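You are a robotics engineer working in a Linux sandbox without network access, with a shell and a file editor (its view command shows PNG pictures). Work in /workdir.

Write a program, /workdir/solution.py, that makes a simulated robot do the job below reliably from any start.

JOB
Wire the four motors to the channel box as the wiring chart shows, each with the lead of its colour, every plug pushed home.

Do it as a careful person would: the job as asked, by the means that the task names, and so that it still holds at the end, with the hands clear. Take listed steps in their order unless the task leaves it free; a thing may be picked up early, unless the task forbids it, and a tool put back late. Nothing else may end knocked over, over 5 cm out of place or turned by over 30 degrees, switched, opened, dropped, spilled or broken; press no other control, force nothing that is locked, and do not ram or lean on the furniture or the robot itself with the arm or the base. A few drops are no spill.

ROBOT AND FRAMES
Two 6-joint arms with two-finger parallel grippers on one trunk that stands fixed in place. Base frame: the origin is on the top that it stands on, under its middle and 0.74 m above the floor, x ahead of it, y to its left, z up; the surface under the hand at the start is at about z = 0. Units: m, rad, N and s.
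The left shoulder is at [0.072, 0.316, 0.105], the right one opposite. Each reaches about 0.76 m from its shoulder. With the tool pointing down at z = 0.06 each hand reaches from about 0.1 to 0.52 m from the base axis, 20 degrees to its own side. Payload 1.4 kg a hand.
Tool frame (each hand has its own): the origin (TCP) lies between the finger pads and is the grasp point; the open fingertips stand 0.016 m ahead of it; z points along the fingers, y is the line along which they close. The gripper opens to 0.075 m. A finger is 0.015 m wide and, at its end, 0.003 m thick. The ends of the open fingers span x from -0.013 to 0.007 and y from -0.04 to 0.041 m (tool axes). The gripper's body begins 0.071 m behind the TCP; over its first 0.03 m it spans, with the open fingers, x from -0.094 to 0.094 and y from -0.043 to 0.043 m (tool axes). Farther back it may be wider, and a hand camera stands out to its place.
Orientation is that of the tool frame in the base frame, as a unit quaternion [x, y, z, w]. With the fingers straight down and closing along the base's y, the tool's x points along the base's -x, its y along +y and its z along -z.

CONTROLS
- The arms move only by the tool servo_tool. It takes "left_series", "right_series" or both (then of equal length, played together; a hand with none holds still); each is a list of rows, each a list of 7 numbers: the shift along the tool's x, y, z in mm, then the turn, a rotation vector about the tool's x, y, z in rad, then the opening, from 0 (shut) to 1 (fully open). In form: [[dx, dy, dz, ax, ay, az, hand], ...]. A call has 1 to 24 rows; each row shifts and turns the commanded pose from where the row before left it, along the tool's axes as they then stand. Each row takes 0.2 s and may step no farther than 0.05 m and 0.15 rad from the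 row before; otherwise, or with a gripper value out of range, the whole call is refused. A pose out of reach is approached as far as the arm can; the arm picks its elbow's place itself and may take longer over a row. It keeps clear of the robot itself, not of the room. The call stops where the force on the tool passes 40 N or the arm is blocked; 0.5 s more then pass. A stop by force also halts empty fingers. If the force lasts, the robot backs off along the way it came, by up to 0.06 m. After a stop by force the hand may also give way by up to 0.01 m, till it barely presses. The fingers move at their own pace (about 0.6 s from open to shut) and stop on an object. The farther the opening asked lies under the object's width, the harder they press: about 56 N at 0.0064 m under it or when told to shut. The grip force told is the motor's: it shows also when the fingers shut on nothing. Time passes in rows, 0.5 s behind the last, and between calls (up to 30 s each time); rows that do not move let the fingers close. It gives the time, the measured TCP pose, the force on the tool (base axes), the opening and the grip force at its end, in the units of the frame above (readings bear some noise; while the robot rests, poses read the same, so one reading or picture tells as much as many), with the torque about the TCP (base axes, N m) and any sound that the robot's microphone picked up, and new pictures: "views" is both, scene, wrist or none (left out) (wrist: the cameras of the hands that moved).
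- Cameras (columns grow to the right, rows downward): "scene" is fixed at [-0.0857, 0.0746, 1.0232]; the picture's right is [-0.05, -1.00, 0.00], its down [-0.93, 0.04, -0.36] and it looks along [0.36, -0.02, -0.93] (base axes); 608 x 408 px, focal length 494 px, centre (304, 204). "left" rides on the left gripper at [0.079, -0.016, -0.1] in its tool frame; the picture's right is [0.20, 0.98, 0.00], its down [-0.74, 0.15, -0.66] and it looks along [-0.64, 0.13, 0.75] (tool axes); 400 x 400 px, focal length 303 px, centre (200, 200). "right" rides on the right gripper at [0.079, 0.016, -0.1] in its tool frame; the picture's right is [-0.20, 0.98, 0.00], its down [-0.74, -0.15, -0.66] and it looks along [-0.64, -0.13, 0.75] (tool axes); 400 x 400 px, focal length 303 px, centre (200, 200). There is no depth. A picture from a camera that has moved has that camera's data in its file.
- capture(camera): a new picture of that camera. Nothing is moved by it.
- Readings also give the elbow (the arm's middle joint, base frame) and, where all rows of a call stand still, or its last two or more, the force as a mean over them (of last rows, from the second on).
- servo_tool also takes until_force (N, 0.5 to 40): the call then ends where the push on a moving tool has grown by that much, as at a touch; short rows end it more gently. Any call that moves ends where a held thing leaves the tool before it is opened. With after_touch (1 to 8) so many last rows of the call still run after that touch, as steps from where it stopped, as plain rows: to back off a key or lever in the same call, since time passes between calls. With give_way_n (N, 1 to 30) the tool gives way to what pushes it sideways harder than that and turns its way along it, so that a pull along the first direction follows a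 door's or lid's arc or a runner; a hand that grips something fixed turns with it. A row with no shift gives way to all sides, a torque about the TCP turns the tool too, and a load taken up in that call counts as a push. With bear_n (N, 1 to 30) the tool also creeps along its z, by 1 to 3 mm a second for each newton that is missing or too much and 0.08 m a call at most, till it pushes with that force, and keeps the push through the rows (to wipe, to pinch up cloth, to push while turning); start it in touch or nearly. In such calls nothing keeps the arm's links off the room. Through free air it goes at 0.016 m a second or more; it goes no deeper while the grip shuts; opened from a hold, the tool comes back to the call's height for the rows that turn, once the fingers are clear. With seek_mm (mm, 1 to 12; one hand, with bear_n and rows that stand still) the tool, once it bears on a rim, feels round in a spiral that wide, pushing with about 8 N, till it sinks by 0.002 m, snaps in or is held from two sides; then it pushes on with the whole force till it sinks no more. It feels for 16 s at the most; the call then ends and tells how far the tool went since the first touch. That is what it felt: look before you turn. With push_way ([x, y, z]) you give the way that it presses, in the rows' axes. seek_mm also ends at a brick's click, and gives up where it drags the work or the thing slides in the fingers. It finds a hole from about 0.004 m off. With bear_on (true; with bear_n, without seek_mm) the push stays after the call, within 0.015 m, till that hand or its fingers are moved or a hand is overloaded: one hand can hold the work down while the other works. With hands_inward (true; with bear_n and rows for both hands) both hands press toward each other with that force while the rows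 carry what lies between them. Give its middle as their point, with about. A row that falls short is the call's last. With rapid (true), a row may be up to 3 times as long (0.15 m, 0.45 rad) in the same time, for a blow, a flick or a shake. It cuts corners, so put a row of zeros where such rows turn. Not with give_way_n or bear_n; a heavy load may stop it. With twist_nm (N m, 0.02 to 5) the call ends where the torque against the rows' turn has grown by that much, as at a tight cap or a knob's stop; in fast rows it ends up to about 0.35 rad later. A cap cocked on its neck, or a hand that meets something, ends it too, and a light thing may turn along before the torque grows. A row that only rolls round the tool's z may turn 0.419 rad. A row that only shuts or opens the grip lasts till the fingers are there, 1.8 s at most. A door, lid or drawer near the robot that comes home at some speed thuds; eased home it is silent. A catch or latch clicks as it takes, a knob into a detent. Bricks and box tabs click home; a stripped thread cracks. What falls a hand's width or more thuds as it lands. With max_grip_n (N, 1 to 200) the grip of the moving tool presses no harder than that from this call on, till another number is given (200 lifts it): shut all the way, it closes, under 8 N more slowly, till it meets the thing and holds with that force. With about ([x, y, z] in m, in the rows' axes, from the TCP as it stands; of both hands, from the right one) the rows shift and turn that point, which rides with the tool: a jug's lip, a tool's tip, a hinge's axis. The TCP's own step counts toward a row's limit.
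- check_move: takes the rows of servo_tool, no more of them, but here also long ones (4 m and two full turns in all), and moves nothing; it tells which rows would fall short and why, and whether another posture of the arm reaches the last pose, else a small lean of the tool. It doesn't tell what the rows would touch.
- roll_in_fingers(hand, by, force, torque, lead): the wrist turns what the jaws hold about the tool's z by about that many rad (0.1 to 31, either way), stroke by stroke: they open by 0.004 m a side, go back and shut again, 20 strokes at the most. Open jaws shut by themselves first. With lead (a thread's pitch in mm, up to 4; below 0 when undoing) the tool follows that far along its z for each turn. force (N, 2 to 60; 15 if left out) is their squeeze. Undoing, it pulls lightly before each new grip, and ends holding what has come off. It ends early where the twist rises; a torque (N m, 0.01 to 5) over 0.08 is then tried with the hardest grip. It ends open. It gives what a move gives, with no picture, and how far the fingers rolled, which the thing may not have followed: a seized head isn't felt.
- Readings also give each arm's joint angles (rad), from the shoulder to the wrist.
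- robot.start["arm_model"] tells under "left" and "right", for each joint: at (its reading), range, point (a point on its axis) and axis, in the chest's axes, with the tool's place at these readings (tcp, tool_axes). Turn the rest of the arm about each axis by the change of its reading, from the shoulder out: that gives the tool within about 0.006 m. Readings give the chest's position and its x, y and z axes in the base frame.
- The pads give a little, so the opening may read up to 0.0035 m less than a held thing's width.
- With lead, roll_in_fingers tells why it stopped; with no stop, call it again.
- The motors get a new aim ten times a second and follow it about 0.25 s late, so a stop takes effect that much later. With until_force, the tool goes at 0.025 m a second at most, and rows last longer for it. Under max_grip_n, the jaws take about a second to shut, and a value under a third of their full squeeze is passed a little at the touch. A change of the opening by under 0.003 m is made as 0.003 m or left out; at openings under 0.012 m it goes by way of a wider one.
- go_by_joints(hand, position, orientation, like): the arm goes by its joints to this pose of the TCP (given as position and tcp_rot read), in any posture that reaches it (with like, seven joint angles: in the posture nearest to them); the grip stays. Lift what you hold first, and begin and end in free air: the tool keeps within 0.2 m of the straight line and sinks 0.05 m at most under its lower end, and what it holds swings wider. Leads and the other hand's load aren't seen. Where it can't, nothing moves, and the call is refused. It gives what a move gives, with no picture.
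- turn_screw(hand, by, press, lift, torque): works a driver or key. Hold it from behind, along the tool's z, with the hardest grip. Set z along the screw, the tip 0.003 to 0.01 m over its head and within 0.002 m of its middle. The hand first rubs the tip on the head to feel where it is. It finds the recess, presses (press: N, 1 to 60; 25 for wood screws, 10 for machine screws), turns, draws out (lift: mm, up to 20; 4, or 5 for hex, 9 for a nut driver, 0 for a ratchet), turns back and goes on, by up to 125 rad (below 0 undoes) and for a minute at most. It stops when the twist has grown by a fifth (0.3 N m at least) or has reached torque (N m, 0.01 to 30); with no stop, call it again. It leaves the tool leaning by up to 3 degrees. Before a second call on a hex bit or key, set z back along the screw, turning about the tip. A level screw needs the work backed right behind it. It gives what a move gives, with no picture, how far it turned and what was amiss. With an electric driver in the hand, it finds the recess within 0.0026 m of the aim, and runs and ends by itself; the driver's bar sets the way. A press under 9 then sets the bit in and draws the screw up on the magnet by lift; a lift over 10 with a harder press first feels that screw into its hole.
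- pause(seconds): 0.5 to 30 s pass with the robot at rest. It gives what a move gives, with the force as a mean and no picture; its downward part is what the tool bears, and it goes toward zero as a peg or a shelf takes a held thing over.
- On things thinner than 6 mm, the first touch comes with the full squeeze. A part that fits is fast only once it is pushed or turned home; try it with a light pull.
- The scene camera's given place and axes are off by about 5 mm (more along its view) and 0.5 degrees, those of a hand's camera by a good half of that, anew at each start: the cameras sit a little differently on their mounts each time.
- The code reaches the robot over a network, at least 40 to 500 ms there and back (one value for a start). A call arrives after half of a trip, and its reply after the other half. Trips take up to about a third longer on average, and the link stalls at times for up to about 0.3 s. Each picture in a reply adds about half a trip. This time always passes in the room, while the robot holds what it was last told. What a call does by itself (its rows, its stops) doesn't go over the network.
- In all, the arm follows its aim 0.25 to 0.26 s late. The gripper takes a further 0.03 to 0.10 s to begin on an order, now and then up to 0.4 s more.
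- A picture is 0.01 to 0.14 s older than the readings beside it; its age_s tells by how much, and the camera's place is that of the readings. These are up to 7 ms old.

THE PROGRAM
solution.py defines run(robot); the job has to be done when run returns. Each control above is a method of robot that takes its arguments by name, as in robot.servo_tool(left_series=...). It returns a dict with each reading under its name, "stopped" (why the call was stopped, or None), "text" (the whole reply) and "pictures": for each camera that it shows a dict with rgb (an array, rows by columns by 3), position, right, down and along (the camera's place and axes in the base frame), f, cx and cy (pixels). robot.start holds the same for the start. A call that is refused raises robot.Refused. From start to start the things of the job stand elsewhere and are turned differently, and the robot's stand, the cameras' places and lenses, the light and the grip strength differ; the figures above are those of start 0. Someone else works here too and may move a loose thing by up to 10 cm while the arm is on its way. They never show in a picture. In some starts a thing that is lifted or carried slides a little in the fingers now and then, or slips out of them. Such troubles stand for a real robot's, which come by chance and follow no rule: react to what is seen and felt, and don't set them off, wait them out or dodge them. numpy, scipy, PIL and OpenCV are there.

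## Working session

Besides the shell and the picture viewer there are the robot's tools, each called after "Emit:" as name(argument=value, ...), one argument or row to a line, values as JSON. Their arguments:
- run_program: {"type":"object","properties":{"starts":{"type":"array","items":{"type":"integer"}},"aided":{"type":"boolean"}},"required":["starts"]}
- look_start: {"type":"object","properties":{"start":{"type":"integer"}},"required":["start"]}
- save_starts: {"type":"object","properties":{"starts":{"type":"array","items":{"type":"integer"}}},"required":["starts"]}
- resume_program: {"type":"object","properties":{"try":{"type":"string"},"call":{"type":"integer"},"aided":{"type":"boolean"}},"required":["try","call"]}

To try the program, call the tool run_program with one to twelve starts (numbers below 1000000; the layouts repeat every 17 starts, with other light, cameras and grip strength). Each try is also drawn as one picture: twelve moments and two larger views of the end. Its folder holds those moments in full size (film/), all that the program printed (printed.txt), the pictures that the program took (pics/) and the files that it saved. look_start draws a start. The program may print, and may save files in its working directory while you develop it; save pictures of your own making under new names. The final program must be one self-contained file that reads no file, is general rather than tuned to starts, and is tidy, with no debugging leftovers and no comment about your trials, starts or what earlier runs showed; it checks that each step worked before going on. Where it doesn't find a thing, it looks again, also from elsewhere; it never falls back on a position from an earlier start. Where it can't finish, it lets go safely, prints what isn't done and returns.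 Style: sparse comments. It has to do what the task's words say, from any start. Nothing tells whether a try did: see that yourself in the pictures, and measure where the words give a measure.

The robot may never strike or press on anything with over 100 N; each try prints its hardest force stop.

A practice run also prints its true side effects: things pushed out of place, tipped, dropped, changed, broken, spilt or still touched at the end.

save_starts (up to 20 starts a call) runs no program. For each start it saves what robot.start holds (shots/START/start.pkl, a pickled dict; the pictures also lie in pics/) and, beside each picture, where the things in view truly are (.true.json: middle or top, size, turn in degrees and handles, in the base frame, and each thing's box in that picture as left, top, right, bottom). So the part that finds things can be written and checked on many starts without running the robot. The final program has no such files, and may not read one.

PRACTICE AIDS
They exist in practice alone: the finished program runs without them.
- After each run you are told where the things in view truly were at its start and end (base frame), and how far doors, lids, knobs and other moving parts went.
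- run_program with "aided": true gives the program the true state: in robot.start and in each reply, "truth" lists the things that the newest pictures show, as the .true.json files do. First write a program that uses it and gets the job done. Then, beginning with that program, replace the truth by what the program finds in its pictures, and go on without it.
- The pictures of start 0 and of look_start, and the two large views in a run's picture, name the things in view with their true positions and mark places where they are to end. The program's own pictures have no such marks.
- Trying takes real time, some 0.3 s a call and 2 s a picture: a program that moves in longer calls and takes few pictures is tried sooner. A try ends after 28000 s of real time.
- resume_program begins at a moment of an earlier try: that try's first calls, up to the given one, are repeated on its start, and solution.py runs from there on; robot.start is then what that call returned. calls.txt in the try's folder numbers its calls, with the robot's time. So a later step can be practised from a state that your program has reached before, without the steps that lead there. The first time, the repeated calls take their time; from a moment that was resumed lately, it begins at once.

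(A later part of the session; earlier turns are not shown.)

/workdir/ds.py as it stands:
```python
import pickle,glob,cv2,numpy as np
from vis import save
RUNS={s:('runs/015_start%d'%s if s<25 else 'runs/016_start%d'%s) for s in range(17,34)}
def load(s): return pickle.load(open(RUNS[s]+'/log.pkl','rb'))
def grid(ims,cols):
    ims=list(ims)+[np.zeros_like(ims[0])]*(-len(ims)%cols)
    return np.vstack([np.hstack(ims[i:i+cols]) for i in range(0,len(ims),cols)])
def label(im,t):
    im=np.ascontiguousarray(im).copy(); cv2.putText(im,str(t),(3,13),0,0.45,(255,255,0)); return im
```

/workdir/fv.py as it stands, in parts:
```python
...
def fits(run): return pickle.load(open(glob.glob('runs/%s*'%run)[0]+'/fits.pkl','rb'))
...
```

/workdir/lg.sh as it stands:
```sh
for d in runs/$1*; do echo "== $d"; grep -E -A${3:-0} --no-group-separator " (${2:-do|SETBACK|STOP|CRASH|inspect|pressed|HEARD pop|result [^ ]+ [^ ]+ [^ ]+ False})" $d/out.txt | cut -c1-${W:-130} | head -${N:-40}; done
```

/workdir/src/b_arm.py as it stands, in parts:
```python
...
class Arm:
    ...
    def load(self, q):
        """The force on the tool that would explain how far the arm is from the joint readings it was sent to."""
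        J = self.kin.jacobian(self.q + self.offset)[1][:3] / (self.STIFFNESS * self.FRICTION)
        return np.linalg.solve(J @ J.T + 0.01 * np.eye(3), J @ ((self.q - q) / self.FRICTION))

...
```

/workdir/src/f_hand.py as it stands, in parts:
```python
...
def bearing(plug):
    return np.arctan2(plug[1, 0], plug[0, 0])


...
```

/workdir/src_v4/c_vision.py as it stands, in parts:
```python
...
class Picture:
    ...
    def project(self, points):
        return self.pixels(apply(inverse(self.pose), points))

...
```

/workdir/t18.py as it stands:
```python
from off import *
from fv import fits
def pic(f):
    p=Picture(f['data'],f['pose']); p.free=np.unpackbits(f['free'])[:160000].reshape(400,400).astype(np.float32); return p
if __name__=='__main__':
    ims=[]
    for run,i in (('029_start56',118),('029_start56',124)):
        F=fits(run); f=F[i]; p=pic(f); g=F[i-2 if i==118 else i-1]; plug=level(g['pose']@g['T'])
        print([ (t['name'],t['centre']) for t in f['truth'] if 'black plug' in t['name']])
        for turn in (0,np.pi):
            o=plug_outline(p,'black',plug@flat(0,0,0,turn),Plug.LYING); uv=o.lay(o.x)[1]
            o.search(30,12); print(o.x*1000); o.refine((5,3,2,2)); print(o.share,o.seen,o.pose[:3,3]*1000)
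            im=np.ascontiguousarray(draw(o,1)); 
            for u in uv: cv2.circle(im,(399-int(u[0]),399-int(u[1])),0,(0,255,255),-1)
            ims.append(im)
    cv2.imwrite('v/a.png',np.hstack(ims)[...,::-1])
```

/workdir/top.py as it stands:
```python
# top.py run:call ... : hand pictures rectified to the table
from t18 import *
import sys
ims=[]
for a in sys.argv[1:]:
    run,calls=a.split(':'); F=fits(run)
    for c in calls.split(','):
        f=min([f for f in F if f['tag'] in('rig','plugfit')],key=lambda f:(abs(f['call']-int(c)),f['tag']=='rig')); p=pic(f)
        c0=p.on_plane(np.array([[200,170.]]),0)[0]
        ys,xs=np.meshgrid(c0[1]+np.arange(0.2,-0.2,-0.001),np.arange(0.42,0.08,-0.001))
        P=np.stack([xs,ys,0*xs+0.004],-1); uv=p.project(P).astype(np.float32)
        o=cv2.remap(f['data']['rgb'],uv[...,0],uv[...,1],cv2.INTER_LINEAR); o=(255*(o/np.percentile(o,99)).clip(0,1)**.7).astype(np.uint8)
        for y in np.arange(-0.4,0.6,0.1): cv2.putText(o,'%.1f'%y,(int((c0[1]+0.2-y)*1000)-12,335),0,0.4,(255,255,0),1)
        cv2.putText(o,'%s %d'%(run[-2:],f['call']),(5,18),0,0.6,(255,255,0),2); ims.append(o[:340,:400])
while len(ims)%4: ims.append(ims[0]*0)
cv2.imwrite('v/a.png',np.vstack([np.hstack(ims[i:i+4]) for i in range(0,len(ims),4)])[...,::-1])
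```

```bash
cd /workdir && W=110 N=70 sh lg.sh 033_start27 "do|SETBACK|place|result"
```

```text
== runs/033_start27
24 49 do red WINCH right [282.5 119.3] 87.99 0.09516
26 54 place [227.6 157.5] 93.79 right 13.45
92 130 result WINCH [0.000 0.000] True err red right [-1.2 0.5 0.5] [-0.265 0.331 0.360] seated [-1.0 0.4 0.4]
96 138 do red 2 right [201.9 112.4] 69.52 0.5751
165 225 result 2 [0.000 0.000] True err red right [0.239 0.456 0.032] [-0.4 0.6 0.7] seated [-0.209 0.138 0.38
172 241 do green 3 left [316.9 405.1] 87.39 0.06598
174 246 place [284.7 342.0] 99.24 left 45.37
247 330 result 3 [0.000 0.000] True err green left [0.7 -0.2 -0.3] [-0.051 0.451 -0.185] seated [0.8 -0.1 -0.3
251 338 do green FAN left [260.8 361.0] 82.46 0.122
293 391 result FAN [0.000 0.000] True err green left [-0.075 0.117 0.462] [-0.005 0.432 0.193] seated [-0.2 0.
301 410 do blue 1 left [218.4 460.1] 95.48 0.1679
303 413 place [286.9 485.5] 93.29 left 3.408
373 493 result 1 [0.000 0.000] True err blue left [1.2 0.3 -0.2] [0.1 0.7 -0.4] seated [1.2 0.5 0.1] held [-2.
377 501 do blue LEFT left [247.7 481.0] 81.33 0.138
424 560 result LEFT [0.000 0.000] True err blue left [2.4 0.8 -0.8] [0.212 0.589 -0.062] seated [2.2 0.8 -0.6]
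440 593 do black RIGHT right [238.6 104.8] 147.4 1.339
442 596 place [147.6 114.9] 110.7 right 7.577
446 607 SETBACK the black plug is not where it was
461 637 do black RIGHT right [233.4 77.3] 116.8 0.7925
463 640 place [147.5 115.2] 110.7 right 27.43
466 651 SETBACK the black plug is not where it was
481 680 do black RIGHT right [233.4 77.8] 117 2.286
483 684 place [147.4 115.2] 110.7 right 27.56
486 694 SETBACK the black plug is not where it was
501 724 do black RIGHT right [238.2 105.6] 145.1 2.839
503 727 place [147.4 115.3] 110.7 right 7.708
538 777 SETBACK the fingers could not be set around the black plug
553 808 do black RIGHT left [363.4 -24.2] -0.04216 0.7752
555 812 place [136.0 44.6] 127.9 right 7.597
557 818 SETBACK the black plug is not where it was
573 852 do black RIGHT right [362.5 -24.4] -2.597 1.639
575 856 place [147.3 115.6] 110.8 right 27.62
578 864 SETBACK the black plug is not where it was
593 896 do black RIGHT right [232.0 71.6] 118.7 3.429
595 900 place [147.2 115.7] 110.8 right 27.72
598 911 SETBACK the black plug is not where it was
613 941 do black RIGHT right [238.0 106.5] 143.5 3.9
615 945 place [147.1 115.7] 110.8 right 27.62
635 976 SETBACK the black plug is not where it was
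650 1007 do black RIGHT right [233.0 62.9] 124.6 4.236
652 1011 place [147.1 115.8] 110.8 right 7.348
674 1044 SETBACK the fingers did not close on the black plug
689 1073 do black RIGHT right [219.5 62.2] 146.7 1.746
691 1077 place [147.0 115.8] 110.8 right 6.94
710 1106 SETBACK the black plug is not where it was
725 1137 do black RIGHT right [218.9 62.2] 147.3 3.236
727 1141 place [165.7 44.7] 128 right 12.25
733 1156 SETBACK the black plug is not where it was
764 1225 do tug right 2 [275.2 71.4 17.2] [257.9 35.1 17.2]
780 1256 do black RIGHT right [209.8 47.8] 150.4 0.3873
783 1265 place [147.4 115.6] 110.8 right 16.31
789 1280 SETBACK the black plug is not where it was
804 1310 do black RIGHT right [209.4 47.8] 144 1.679
806 1314 place [147.4 115.7] 110.8 right 26.21
812 1328 SETBACK the black plug is not where it was
827 1360 do black RIGHT right [209.6 49.4] 147.8 3.167
829 1363 place [147.4 115.7] 110.8 right 26.07
835 1377 SETBACK the black plug is not where it was
866 1448 do tug left 2 [247.9 33.2 17.2] [258.3 20.7 17.2]
875 1468 SETBACK the fingers did not keep hold of the cord
879 1481 do black RIGHT right [250.1 79.3] 140.5 0.181
882 1490 place [166.3 44.4] 128 right 14.74
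893 1510 SETBACK the black plug is not where it was
895 1514 do black RIGHT right [207.0 33.0] 165.3 0.5082
898 1523 place [147.6 115.5] 110.8 right 6.594
909 1544 SETBACK the black plug is not where it was
924 1575 do black RIGHT right [254.8 67.1] 146.5 1.622
926 1579 place [166.2 44.4] 128 right 16.68
1009 1677 result RIGHT [0.000 0.000] True err black right [1.3 0.8 -0.9] [-0.258 0.497 0.412] seated [1.9 0.7 
1013 1685 do black 4 right [163.8 37.9] 117.7 0.2129
```

```bash
cd /workdir && python top.py 033_start27:22,94,440,444,464,503,555,690 && cp v/a.png v/b.png && python top.py 033_start22:20,154,160,175,180,200,225,230; W=110 N=40 sh lg.sh 033_start22 "do|SETBACK|place"
```

```text
== runs/033_start22
25 69 do red WINCH right [250.1 76.0] 89.89 0.09551
27 75 place [232.8 143.6] 102.2 right 5.337
104 184 do red 2 right [228.7 107.2] 71.71 0.2774
154 266 do black RIGHT left [175.1 -27.4] 177.2 0.1751
156 271 place [116.9 71.4] 130.8 right 8.648
160 286 SETBACK the black plug is not where it was
164 301 do black RIGHT left [131.8 -24.0] -174.4 0.3652
166 306 place [111.5 48.2] 119.4 right 6.931
178 333 SETBACK no free way was found
194 366 do black RIGHT right [213.0 88.4] 140.4 0.5869
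196 371 place [182.1 139.1] 90.68 right 53.13
216 406 SETBACK the black plug is not where it was
220 415 do black RIGHT left [229.8 -52.5] -31.55 0.1952
222 421 place [111.2 48.4] 119.3 right 7.167
225 432 SETBACK the black plug is not where it was
233 457 do green 3 left [279.2 397.7] 102.7 0.05571
235 463 place [259.9 313.0] 96.42 left 20.62
316 577 do green FAN left [267.9 337.8] 68.86 0.06924
363 658 do blue 1 left [178.6 406.1] 88.46 0.1586
365 662 place [261.4 458.0] 107.6 left 3.242
437 763 do blue LEFT left [216.5 469.3] 82.58 0.1175
494 851 do black RIGHT left [250.2 -64.2] -33.76 0.1747
496 856 place [115.9 71.5] 130.8 right 8.335
499 867 SETBACK the black plug is not where it was
517 918 do black RIGHT right [129.3 -25.1] 179.4 1.219
520 926 place [159.3 103.0] 102.2 right 34.92
615 1060 do black 4 right [117.6 82.6] 111.3 0.2286
```

View /workdir/v/b.png

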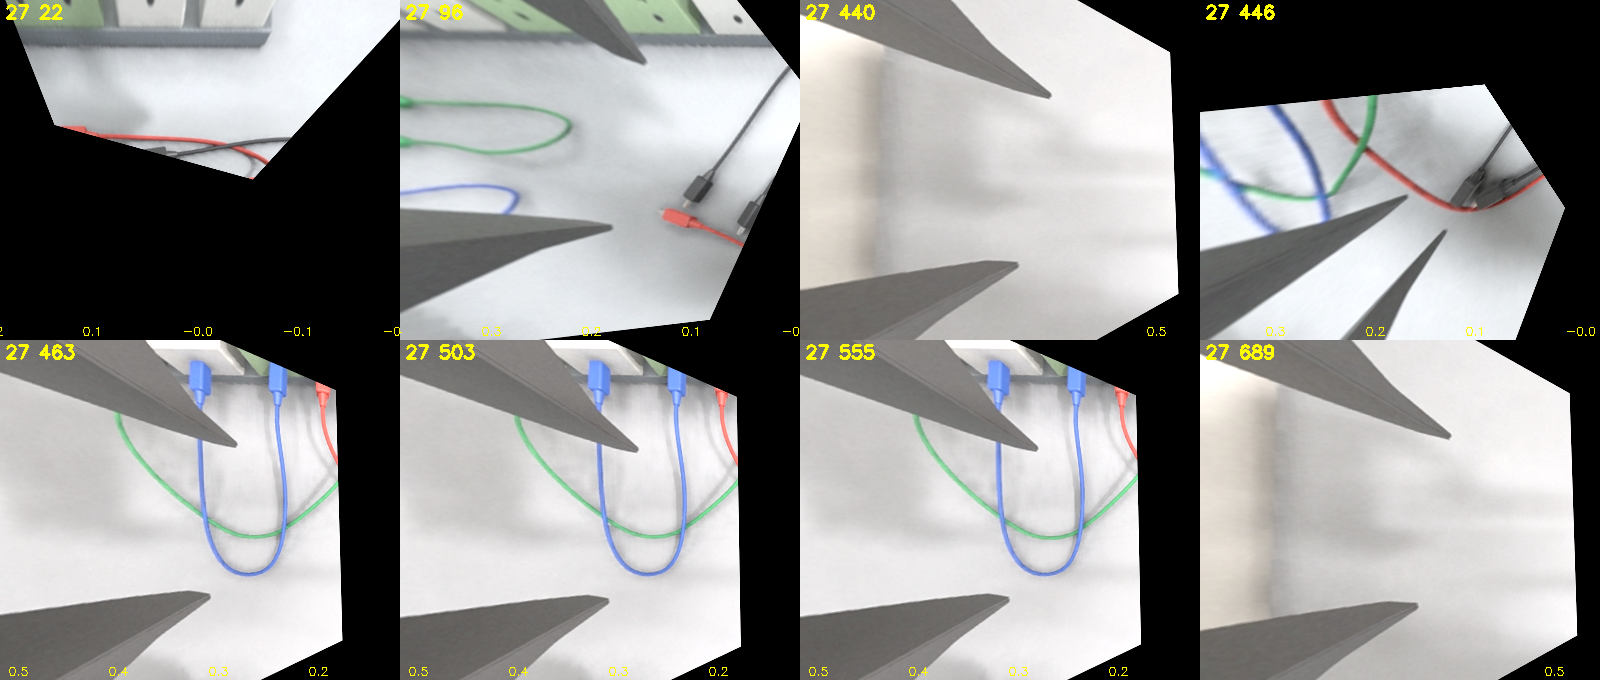

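View /workdir/v/a.png

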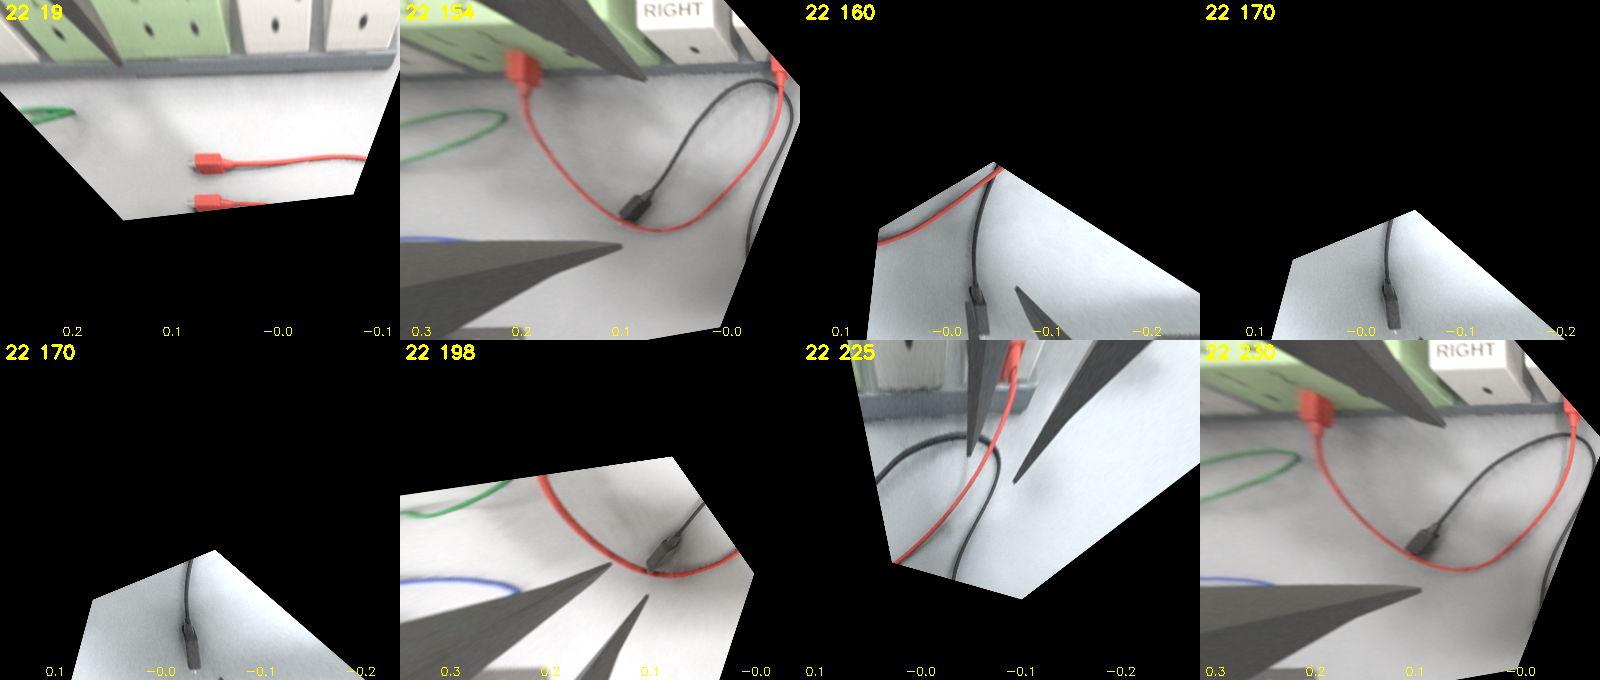

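```bash
cd /workdir && cat film.py fv.py t18.py off.py; grep -E "^(15[4-9]|16[0-9]|17[0-9]|21[0-9]|22[0-9]|49[4-9]) " runs/033_start22/out.txt | grep -vE " (touch|rig) " | cut -c1-170 | head -50
```

```text
import cv2,numpy as np,glob,sys
# film.py run:frames ...
ims=[]
for a in sys.argv[1:]:
    run,fr=a.split(':'); fs=sorted(glob.glob(glob.glob('runs/%s*'%run)[0]+'/film/*.png'))
    for k in fr.split(','):
        i=cv2.imread(fs[int(k)]); h,w=i.shape[:2]
        i=cv2.resize(i[int(h*.12):int(h*.88),int(w*.25):int(w*.82)],(520,434),interpolation=cv2.INTER_CUBIC)
        cv2.putText(i,run+' '+fs[int(k)].split('/')[-1][:-4],(5,20),0,0.6,(0,255,255),2); ims.append(i)
while len(ims)%3: ims.append(ims[0]*0)
cv2.imwrite('v/a.png',np.vstack([np.hstack(ims[i:i+3]) for i in range(0,len(ims),3)]))
import sys,pickle,glob,numpy as np,cv2
from ds import grid,label,save
def fits(run): return pickle.load(open(glob.glob('runs/%s*'%run)[0]+'/fits.pkl','rb'))
def tile(f,size=266,r=None,marks=True,gain=None,text=''):
    rgb=f['data']['rgb']; uv=f['uv']
    if r is None: r=max(40,int(np.ptp(uv,axis=0).max()*0.65)) if len(uv) else 200
    c=((uv.min(0)+uv.max(0))/2).astype(int) if len(uv) and r<200 else np.array([200,200]); c=np.clip(c,0,399); r=min(r,200)
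    im=np.pad(rgb,((r,r),(r,r),(0,0)))[c[1]:c[1]+2*r,c[0]:c[0]+2*r]; k=size/(2*r)
    im=cv2.resize(im,(size,size),interpolation=cv2.INTER_CUBIC); im=(255*(im/max(np.percentile(im,99),60)).clip(0,1)**0.7).astype(np.uint8)
    if marks:
        for p,m in zip(uv,f['misses']): cv2.circle(im,tuple(np.round(((p-c+r+.5)*k-.5)*8).astype(int).tolist()),8,(255,255,0) if abs(m)<1.0 else (255,0,0),-1,cv2.LINE_AA,3)
    return label(im[::-1,::-1],'%s c%d %s %.2f'%(text,f['call'],f['tag'],f['share']))
if __name__=='__main__':
    F=fits(sys.argv[1]); sel=sys.argv[2]
    idx=[i for i,f in enumerate(F) if eval(sel,dict(f,i=i))]
    print(idx); n=int(sys.argv[3]) if len(sys.argv)>3 else 6; r=int(sys.argv[4]) if len(sys.argv)>4 else None
    save('v/a.png',grid([tile(F[i],1596//n,r,text=i) for i in idx[:n*4]],n))
from off import *
from fv import fits
def pic(f):
    p=Picture(f['data'],f['pose']); p.free=np.unpackbits(f['free'])[:160000].reshape(400,400).astype(np.float32); return p
if __name__=='__main__':
    ims=[]
    for run,i in (('029_start56',118),('029_start56',124)):
        F=fits(run); f=F[i]; p=pic(f); g=F[i-2 if i==118 else i-1]; plug=level(g['pose']@g['T'])
        print([ (t['name'],t['centre']) for t in f['truth'] if 'black plug' in t['name']])
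        for turn in (0,np.pi):
            o=plug_outline(p,'black',plug@flat(0,0,0,turn),Plug.LYING); uv=o.lay(o.x)[1]
            o.search(30,12); print(o.x*1000); o.refine((5,3,2,2)); print(o.share,o.seen,o.pose[:3,3]*1000)
            im=np.ascontiguousarray(draw(o,1)); 
            for u in uv: cv2.circle(im,(399-int(u[0]),399-int(u[1])),0,(0,255,255),-1)
            ims.append(im)
    cv2.imwrite('v/a.png',np.hstack(ims)[...,::-1])
import glob
for f in sorted(glob.glob('src/[a-h]_*.py')): exec(compile(open(f).read(),f,'exec'))
from ds import *
def note(*a): pass
import time
np.set_printoptions(suppress=True,linewidth=200,precision=2)
class Fake:
    def __init__(s,start): s.start=start
    def servo_tool(s,**k): return s.next
def setup(L):
    R=Fake(L[0]); arms={h:Arm(R,h) for h in HANDS}; cams={h:HandCamera(arms[h],L[0]) for h in HANDS}
    return R,arms,cams,Rig(arms)
def draw(fit,k=1):
    p=fit.picture; im=cv2.resize(np.clip(p.rgb*(0.6+0.4*p.free[...,None])*1.2,0,255).astype(np.uint8),None,fx=k,fy=k,interpolation=cv2.INTER_CUBIC)
    for uv,m in zip(p.pixels(apply(fit.place(fit.x),fit.points)),fit.misses): cv2.circle(im,tuple(np.round(((uv+.5)*k-.5)*8).astype(int)),6,(255,255,0) if abs(m)<1.2 else (255,0,0),-1,cv2.LINE_AA,3)
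    return im[::-1,::-1]
154 266 plugfit #41 share 0.96 seen 51 bloom 0.22 x [ 0.2 -1.   0.1] [ 5.3 -2.2 13.1] black [211.8 86.7 5.9]
154 266 plugfit #42 share 0.83 seen 47 bloom 0.18 x [ 2.9 -2.2 -0.2] [-8.  -0.  -2.2] black [175.1 -27.4 5.6]
154 266 plugfit #43 share 0.44 seen 62 bloom 0.11 x [4.4 1.8 0.1] [-0.5 -1.3 -1.1] black [346.8 -37.8 6.0]
154 266 plugfit #44 share 0.43 seen 23 bloom 0.62 x [ 5.6  2.9 -1.6] [  9.    0.7 -14.3] black [344.4 149.8 4.2]
154 266 option black RIGHT [211.8 86.7 5.9] 139.7 18.32 ['right'] 0.7328
154 266 option black 4 [211.8 86.7 5.9] 139.7 18.32 ['right'] 0.7328
154 266 option black RIGHT [175.1 -27.4 5.6] 177.2 0 ['left', 'right'] 0
154 266 option black 4 [175.1 -27.4 5.6] 177.2 0 ['left', 'right'] 0
154 266 do black RIGHT left [175.1 -27.4] 177.2 0.1751
156 271 place [116.9 71.4] 130.8 right 8.648
160 286 plugfit #46 share 0.48 seen 73 bloom 0.56 x [22.3  0.1  6.8] [4.5 0.9 6.1] black [152.8 -26.4 12.6]
160 286 SETBACK the black plug is not where it was
164 301 plugfit #48 share 1.00 seen 63 bloom 0.33 x [ 0.8 -1.3 -0.2] [  4.4  -0.6 -12.4] black [131.8 -24.0 5.6]
164 301 plugfit #49 share 0.97 seen 40 bloom 0.46 x [ 1.8 -0.9  0.2] [12.9  0.8  9.1] black [211.7 88.8 6.0]
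164 301 option black RIGHT [131.8 -24.0 5.6] -174.4 3.681 ['left', 'right'] 0.1472
164 301 option black 4 [131.8 -24.0 5.6] -174.4 3.681 ['left', 'right'] 0.1472
164 301 option black RIGHT [211.7 88.8 6.0] 136.9 10.95 ['right'] 0.4381
164 301 option black 4 [211.7 88.8 6.0] 136.9 10.95 ['right'] 0.4381
164 301 do black RIGHT left [131.8 -24.0] -174.4 0.3652
166 306 place [111.5 48.2] 119.4 right 6.931
170 321 plugfit #51 share 0.86 seen 77 bloom 0.49 x [9.7 5.9 3.5] [ 9.3 -2.2  1.6] black [122.7 -30.8 9.3]
172 324 aim #52 share 0.91 seen 82 bloom 0.39 x [2.4 0.5 0.3] [ 6.8 -3.5  0.1] black False [120.3 -31.6 8.1]
177 331 aim #53 share 0.81 seen 77 bloom 0.71 x [-3.7 -0.3 -0.4] [ 6.5 -2.   0.4] black False [124.0 -30.8 10.1]
177 331 miss 4.739 [2.0 -1.5 5.0] 0.1684 -0
178 333 gap 11.1
178 333 SETBACK no free way was found
179 334 haul [137.7 -34.7 44.5] 5.123 [0.328 -0.326 -0.465] [-0.1, -0.1, -4.3] [-3.8 13.4 -12.5 -5.6 1.9 -1.6]
216 406 aim #61 share 0.54 seen 57 bloom 0.56 x [-1.6 -6.6 -0.3] [-8.2  4.8  0.8] black False [228.8 81.0 7.4]
216 406 SETBACK the black plug is not where it was
218 412 plugfit #63 share 0.75 seen 53 bloom -0.20 x [0.3 0.1 0.5] [-2.8 -1.3  2.8] black [217.5 90.6 6.3]
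218 412 plugfit #64 share 0.48 seen 33 bloom 0.21 x [-0.5  0.  -0.6] [ 5.3  0.7 -2.7] black [86.0 222.5 5.2]
218 412 option black RIGHT [217.5 90.6 6.3] 144.7 16.59 ['right'] 1.664
218 412 option black 4 [217.5 90.6 6.3] 144.7 16.59 ['right'] 1.664
220 415 plugfit #66 share 0.90 seen 49 bloom 0.05 x [-0.2 -1.4  0.5] [-4.8 -2.7  4.6] black [217.8 92.0 6.3]
220 415 plugfit #67 share 0.64 seen 28 bloom 0.06 x [-1.7 -7.8  1.5] [-10.3  -3.5 -18.7] black [347.2 158.5 7.3]
220 415 plugfit #68 share 0.88 seen 42 bloom 0.10 x [-2.1 -2.1 -0.4] [-13.3  -0.5  -5.2] black [173.9 -30.4 5.4]
220 415 plugfit #69 share 0.93 seen 42 bloom 0.13 x [4.8 2.9 0.1] [5.2 1.2 5.1] black [229.8 -52.5 5.9]
220 415 option black RIGHT [217.8 92.0 6.3] 143.9 19.36 ['right'] 1.775
220 415 option black 4 [217.8 92.0 6.3] 143.9 19.36 ['right'] 1.775
220 415 option black RIGHT [173.9 -30.4 5.4] 170.9 0.7894 ['left', 'right'] 1.032
220 415 option black 4 [173.9 -30.4 5.4] 170.9 0.7894 ['left', 'right'] 1.032
220 415 option black RIGHT [229.8 -52.5 5.9] -31.55 1.873 ['left', 'right'] 0.07491
220 415 option black 4 [229.8 -52.5 5.9] -31.55 1.873 ['left', 'right'] 0.07491
220 415 do black RIGHT left [229.8 -52.5] -31.55 0.1952
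222 421 place [111.2 48.4] 119.3 right 7.167
225 432 plugfit #71 share 0.40 seen 96 bloom 0.25 x [ 0.5 -4.6 -1.5] [15.  -6.6  0.3] black [227.8 -56.6 4.3]
225 432 SETBACK the black plug is not where it was
228 442 plugfit #73 share 0.98 seen 59 bloom 0.32 x [ 2.  -2.9  0.6] [17.2 -1.4 -0.8] black [128.4 -21.3 6.4]
228 442 plugfit #74 share 0.95 seen 39 bloom 0.39 x [-0.  -1.6  0.2] [-2.8 -2.3  0.1] black [218.1 96.2 6.0]
228 442 option black RIGHT [128.4 -21.3 6.4] -178.4 3.314 ['left', 'right'] 1.133
```

```bash
cd /workdir && python fv.py 033_start22 "i in (41,42,46,48,51,52,53,58,59,60,61,63,68,69,71,73)" 8 45
```

```text
[41, 42, 46, 48, 51, 52, 53, 58, 59, 60, 61, 63, 68, 69, 71, 73]
```

View /workdir/v/a.png

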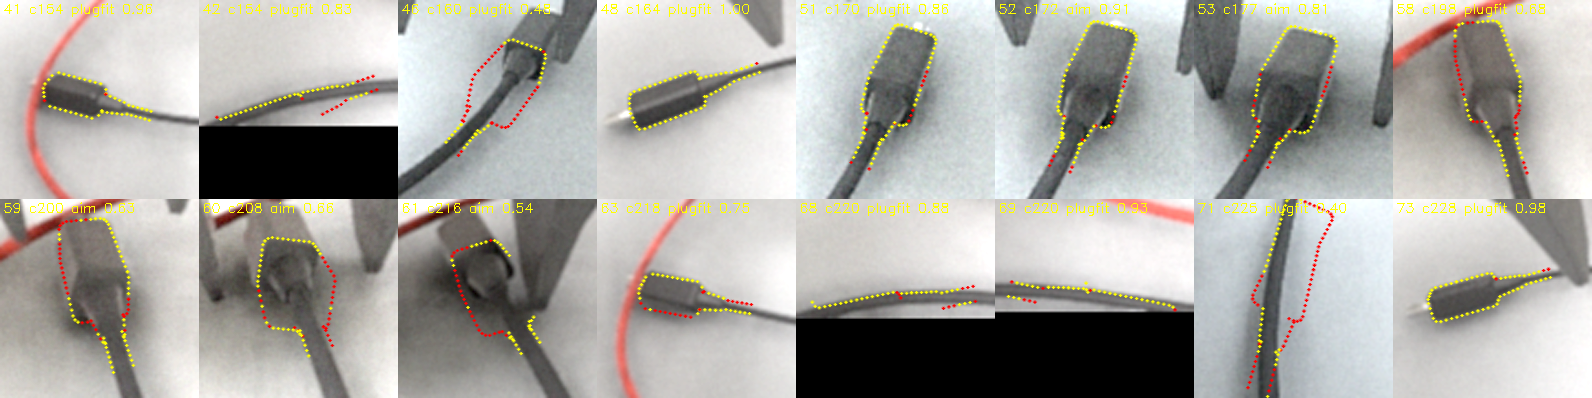

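```bash
cd /workdir && python fv.py 033_start27 "tag in ('plugfit','aim') and call in (446,466,486,506,508,518,528,538,557,578,598,618,620,635,655,657,695,697,710,731,733,787,789,810,812,893,909)" 8 60; grep -E " (aim|miss|sweep|gap) " runs/033_start27/out.txt | awk '$1>440 && $1<940' | cut -c1-150 | head -50
```

```text
[126, 141, 156, 176, 195, 212, 229, 249, 286, 287, 289, 306, 307, 348, 349, 365, 366, 426, 433]
509 741 aim #172 share 0.70 seen 86 bloom 0.38 x [-4.3  0.2  0.1] [-10.   -6.2  -0.4] black False [237.9 105.4 8.4]
515 748 aim #173 share 0.76 seen 84 bloom 0.33 x [0.6 0.5 0.2] [-8.  -8.3  0.1] black False [237.1 105.3 8.5]
515 748 miss 2.555 [2.4 -14.1 15.5] -0.8011 -0
523 759 aim #174 share 0.69 seen 65 bloom 0.65 x [-14.4   0.   -0.8] [-2.7  8.8 -2. ] black False [248.9 97.0 7.0]
523 759 miss 2.033 [14.0 -2.3 2.3] 2.271 -0
530 767 aim #175 share 0.77 seen 71 bloom 0.82 x [12.5  0.1  2.2] [-11.3  -8.2   1.9] black True [238.9 104.5 11.4]
530 767 miss 3.413 [-10.0 1.6 3.5] -2.384 -0
538 777 aim #176 share 0.80 seen 69 bloom 0.30 x [ 7.  -0.4  0.3] [-6.1 -6.5 -0.3] black False [233.3 108.8 8.2]
538 777 miss 2.117 [-9.0 -1.5 2.3] -0.1218 -0
621 960 aim #247 share 0.87 seen 76 bloom 0.63 x [-1.  -0.1 -0.6] [-6.9 -3.8 -1.1] black False [234.8 108.1 7.3]
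628 968 aim #248 share 0.71 seen 77 bloom 0.52 x [-6.6  0.3 -0.4] [-8.5 -0.5 -1.4] black False [240.1 104.0 7.3]
628 968 miss 1.855 [6.6 -2.1 2.0] 1.217 -0
635 976 aim #249 share 0.59 seen 69 bloom 0.72 x [-9.2 -0.7 -0.6] [-4.7  2.3 -0.1] black False [247.8 99.1 9.0]
658 1024 aim #268 share 0.67 seen 72 bloom -0.23 x [-2.4  0.7  0.2] [5.6 2.7 0.9] black False [232.0 60.3 9.8]
664 1031 aim #269 share 0.60 seen 70 bloom 0.40 x [-16.6   0.5  -0.7] [-8.7  7.6  1.1] black False [241.8 47.0 7.0]
664 1031 miss 1.808 [16.7 -0.2 2.0] -0.4223 -0
671 1040 aim #270 share 0.61 seen 71 bloom 0.88 x [-3.2 -1.8 -0.6] [-4.5  0.9 -8.2] black False [245.2 45.6 7.2]
671 1040 miss 1.977 [3.4 2.1 2.1] 8.516 -0
672 1041 gap 5.2
697 1091 aim #287 share 0.62 seen 73 bloom 0.16 x [ 3.9 -0.3  0.3] [-14.5  -2.    2.7] black False [214.4 65.6 8.1]
703 1098 aim #288 share 0.60 seen 73 bloom -0.23 x [-3.4  1.4 -0. ] [-1.5 -0.5 -1. ] black False [216.3 62.5 7.7]
703 1098 miss 1.883 [3.6 -1.3 2.0] 1.384 -0
710 1106 aim #289 share 0.48 seen 77 bloom 0.33 x [-4.5 -0.5 -0.1] [-7.6 -2.1  0.3] black False [220.2 60.1 8.8]
733 1156 aim #307 share 0.59 seen 76 bloom 0.57 x [ 2.4 -0.2 -0.1] [-15.7  -4.5   1.5] black False [214.9 64.6 8.8]
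789 1280 aim #349 share 0.57 seen 70 bloom 0.47 x [-14.3  -0.1  -2.3] [10.9 12.4 -2.6] black False [216.6 42.1 4.4]
812 1328 aim #366 share 0.51 seen 84 bloom 0.31 x [-9.2  1.2 -0.8] [-1.5 -1.1 -1.6] black False [211.8 44.4 5.9]
835 1377 aim #383 share 0.55 seen 76 bloom 0.40 x [-11.7  -0.1  -1.6] [ 2.1  5.3 -1.6] black False [214.0 44.0 5.1]
888 1504 aim #425 share 0.81 seen 80 bloom 0.55 x [ 0.8 -0.3 -0.7] [-1.8 -2.9  0.4] black False [244.8 82.7 6.0]
893 1510 aim #426 share 0.52 seen 81 bloom 0.82 x [-8.6  0.9 -0.6] [-2.5 -0.4 -1.4] black False [251.1 76.8 6.9]
904 1538 aim #432 share 0.77 seen 75 bloom 0.27 x [-0.8 -0.  -0.6] [ 4.9 -1.2 -0.2] black False [200.2 33.1 6.9]
909 1544 aim #433 share 0.57 seen 79 bloom -0.38 x [-9.4  0.8  0.3] [-6.7 -2.7 -1.2] black False [209.1 30.1 8.4]
932 1593 aim #450 share 0.98 seen 84 bloom 0.49 x [-0.7  0.6 -1. ] [-1.  -1.5 -0.6] black False [251.2 69.5 7.1]
938 1600 aim #451 share 0.85 seen 84 bloom 0.49 x [-1.4  1.  -0.5] [-0.8 -0.7 -0.5] black False [251.9 67.9 6.8]
938 1600 miss 1.501 [0.3 -0.3 1.6] 0.1645 -17.19
939 1601 gap 11
```

View /workdir/v/a.png

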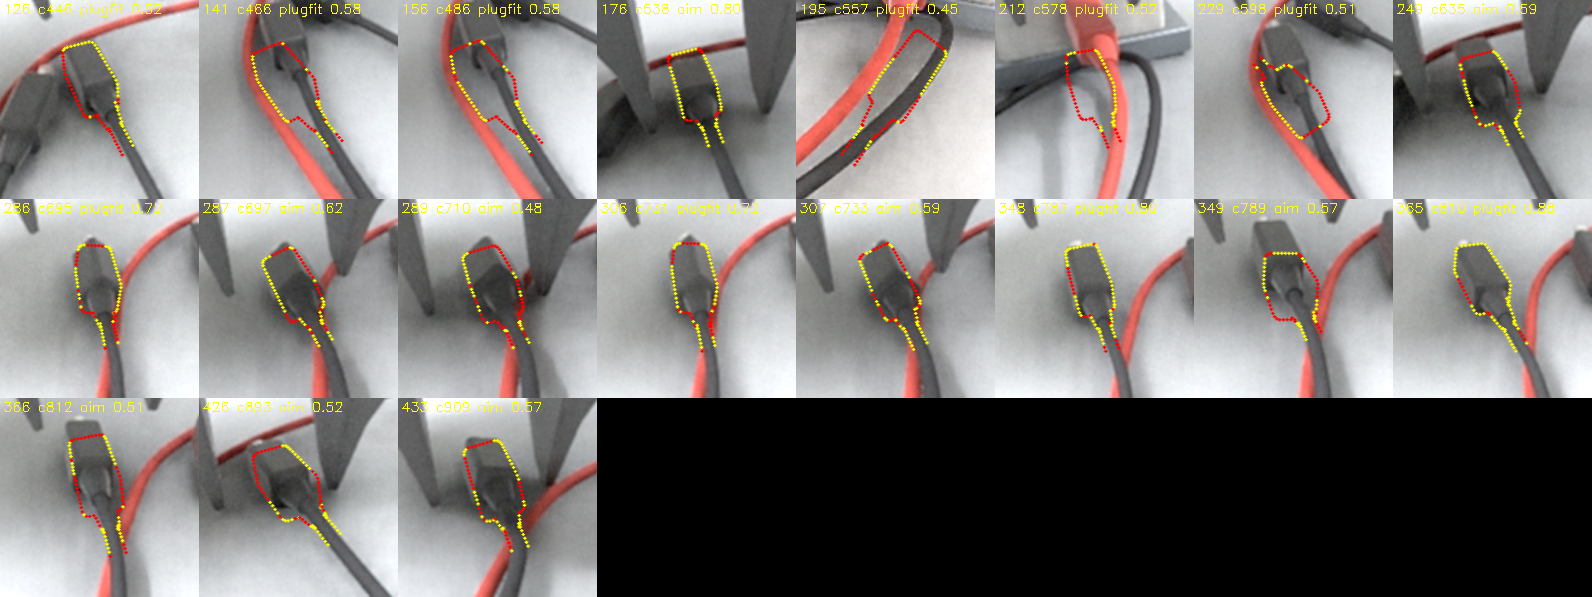

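```bash
cd /workdir && cat > t22.py <<'E'
from t18 import *
F=fits('033_start27'); ims=[]
for i in (126,141,287,349,366,426,433,450):
    f=F[i]; p=pic(f); T=f['pose']@f['T']; T0=f['pose']@f['T0']
    tr=[t for t in f['truth'] if 'black plug' in t['name']]
    t=min(tr,key=lambda t:np.linalg.norm(np.array(t['centre'])[:2]-T0[:2,3]))
    print(i,{k:v for k,v in t.items() if k not in('box',)},T0[:3,3]*1000,np.degrees(bearing(T0)),T[:3,3]*1000)
    c=p.project(T0[:3,3]).astype(int); r=45
    im=p.rgb.max(2); im=np.log(im+5)[c[1]-r:c[1]+r,c[0]-r:c[0]+r][::-1,::-1]
    gy,gx=np.gradient(4*im); g=np.hypot(gx,gy)*2
    a=cv2.resize(((im-im.min())/np.ptp(im)*255).astype(np.uint8),(200,200),interpolation=cv2.INTER_CUBIC)
    b=cv2.resize((np.clip(g/0.9,0,1)*255).astype(np.uint8),(200,200),interpolation=cv2.INTER_CUBIC)
    ims.append(np.vstack([a,b]))
cv2.imwrite('v/a.png',np.hstack(ims))
E
python t22.py
```

```text
126 {'name': 'black plug', 'centre': [0.257, 0.106, 0.006], 'size': [0.012, 0.012, 0.046], 'yaw': 42.0, 'tilt': 90, 'foot_top_z': [0.0, 0.012]} [238.57 104.79   5.8 ] 147.40739384439945 [237.66 103.17   9.27]
141 {'name': 'black plug', 'centre': [0.252, 0.082, 0.006], 'size': [0.012, 0.012, 0.046], 'yaw': 74.0, 'tilt': 90, 'foot_top_z': [0.0, 0.012]} [233.45  77.34   5.8 ] 116.83986319416294 [234.92  66.82   1.33]
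287 {'name': 'black plug', 'centre': [0.238, 0.062, 0.008], 'size': [0.012, 0.012, 0.046], 'yaw': 51.0, 'tilt': 90, 'foot_top_z': [0.0, 0.017]} [217.23  63.     7.78] 141.32150324920508 [214.36  65.62   8.06]
349 {'name': 'black plug', 'centre': [0.228, 0.046, 0.007], 'size': [0.012, 0.012, 0.046], 'yaw': 60.0, 'tilt': 90, 'foot_top_z': [0.0, 0.014]} [204.28  49.29   6.69] 149.40740104644303 [216.63  42.11   4.37]
366 {'name': 'black plug', 'centre': [0.228, 0.046, 0.007], 'size': [0.012, 0.012, 0.046], 'yaw': 60.0, 'tilt': 90, 'foot_top_z': [0.0, 0.014]} [204.26  49.86   6.69] 151.58573209520722 [211.78  44.41   5.86]
426 {'name': 'black plug', 'centre': [0.267, 0.079, 0.006], 'size': [0.012, 0.012, 0.046], 'yaw': 44.0, 'tilt': 90, 'foot_top_z': [0.0, 0.012]} [244.85  82.66   7.47] 142.745375617188 [251.15  76.77   6.89]
433 {'name': 'black plug', 'centre': [0.225, 0.032, 0.007], 'size': [0.012, 0.012, 0.046], 'yaw': 76.0, 'tilt': 90, 'foot_top_z': [0.0, 0.015]} [200.19  33.13   8.07] 165.46737573062865 [209.06  30.05   8.35]
450 {'name': 'black plug', 'centre': [0.273, 0.067, 0.006], 'size': [0.012, 0.012, 0.046], 'yaw': 62.0, 'tilt': 90, 'foot_top_z': [0.0, 0.012]} [250.94  70.31   8.07] 150.01820490421954 [251.24  69.47   7.05]
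```

View /workdir/v/a.png

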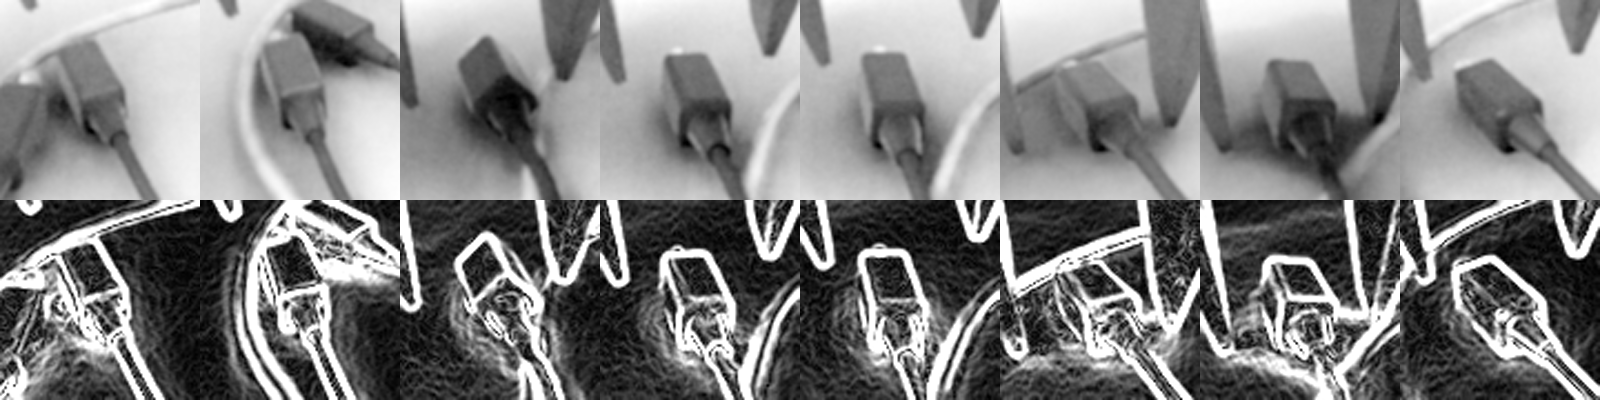

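```bash
cd /workdir && cat > t23.py <<'E'
from t18 import *
import glob,pickle
D=[]
for d in sorted(glob.glob('runs/0[23]*')):
    if int(d[5:8])<24: continue
    try: F=pickle.load(open(d+'/fits.pkl','rb'))
    except Exception as e: continue
    for i,f in enumerate(F):
        if f['tag']=='aim' and f['info'][0]=='black' or f['tag']=='plugfit' and f['info'][0]=='black' and f['T0'][2,3]<0.19 and f['pose'][2,3]<0.2:
            f['run']=d[5:8]+'_'+d.split('start')[1]; f['i']=i; D.append(f)
print(len(D),sum(f['tag']=='aim' for f in D)); print(np.histogram([f['share'] for f in D if f['tag']=='aim'],np.arange(0.3,1.01,0.1))[0])
import collections; print(collections.Counter(f['run'] for f in D))
pickle.dump(D,open('B.pkl','wb'))
E
python t23.py; ls runs | tail -40 | tr '\n' ' '
```

```text
434 255
[ 0  2 16 21 33 97 86]
Counter({'033_27': 44, '029_38': 41, '028_45': 24, '030_45': 22, '033_22': 16, '028_44': 15, '028_48': 15, '028_56': 13, '032_17': 12, '024_40': 11, '029_56': 11, '024_36': 10, '024_42': 10, '030_38': 10, '032_21': 10, '024_38': 9, '029_44': 9, '032_27': 9, '033_17': 9, '030_56': 8, '032_31': 8, '028_46': 7, '029_49': 7, '033_21': 7, '033_25': 7, '024_34': 6, '024_35': 6, '024_39': 6, '024_43': 6, '028_47': 6, '028_49': 6, '028_50': 6, '029_45': 6, '029_46': 6, '030_44': 6, '030_46': 6, '030_49': 6, '032_22': 6, '032_45': 6, '033_29': 6})
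028_start44 028_start45 028_start46 028_start47 028_start48 028_start49 028_start50 028_start56 029_start38 029_start44 029_start45 029_start46 029_start49 029_start56 030_start38 030_start44 030_start45 030_start46 030_start49 030_start56 031_start17 031_start19 031_start21 031_start22 031_start25 031_start27 031_start29 031_start31 032_start17 032_start21 032_start22 032_start27 032_start31 032_start45 033_start17 033_start21 033_start22 033_start25 033_start27 033_start29 
```

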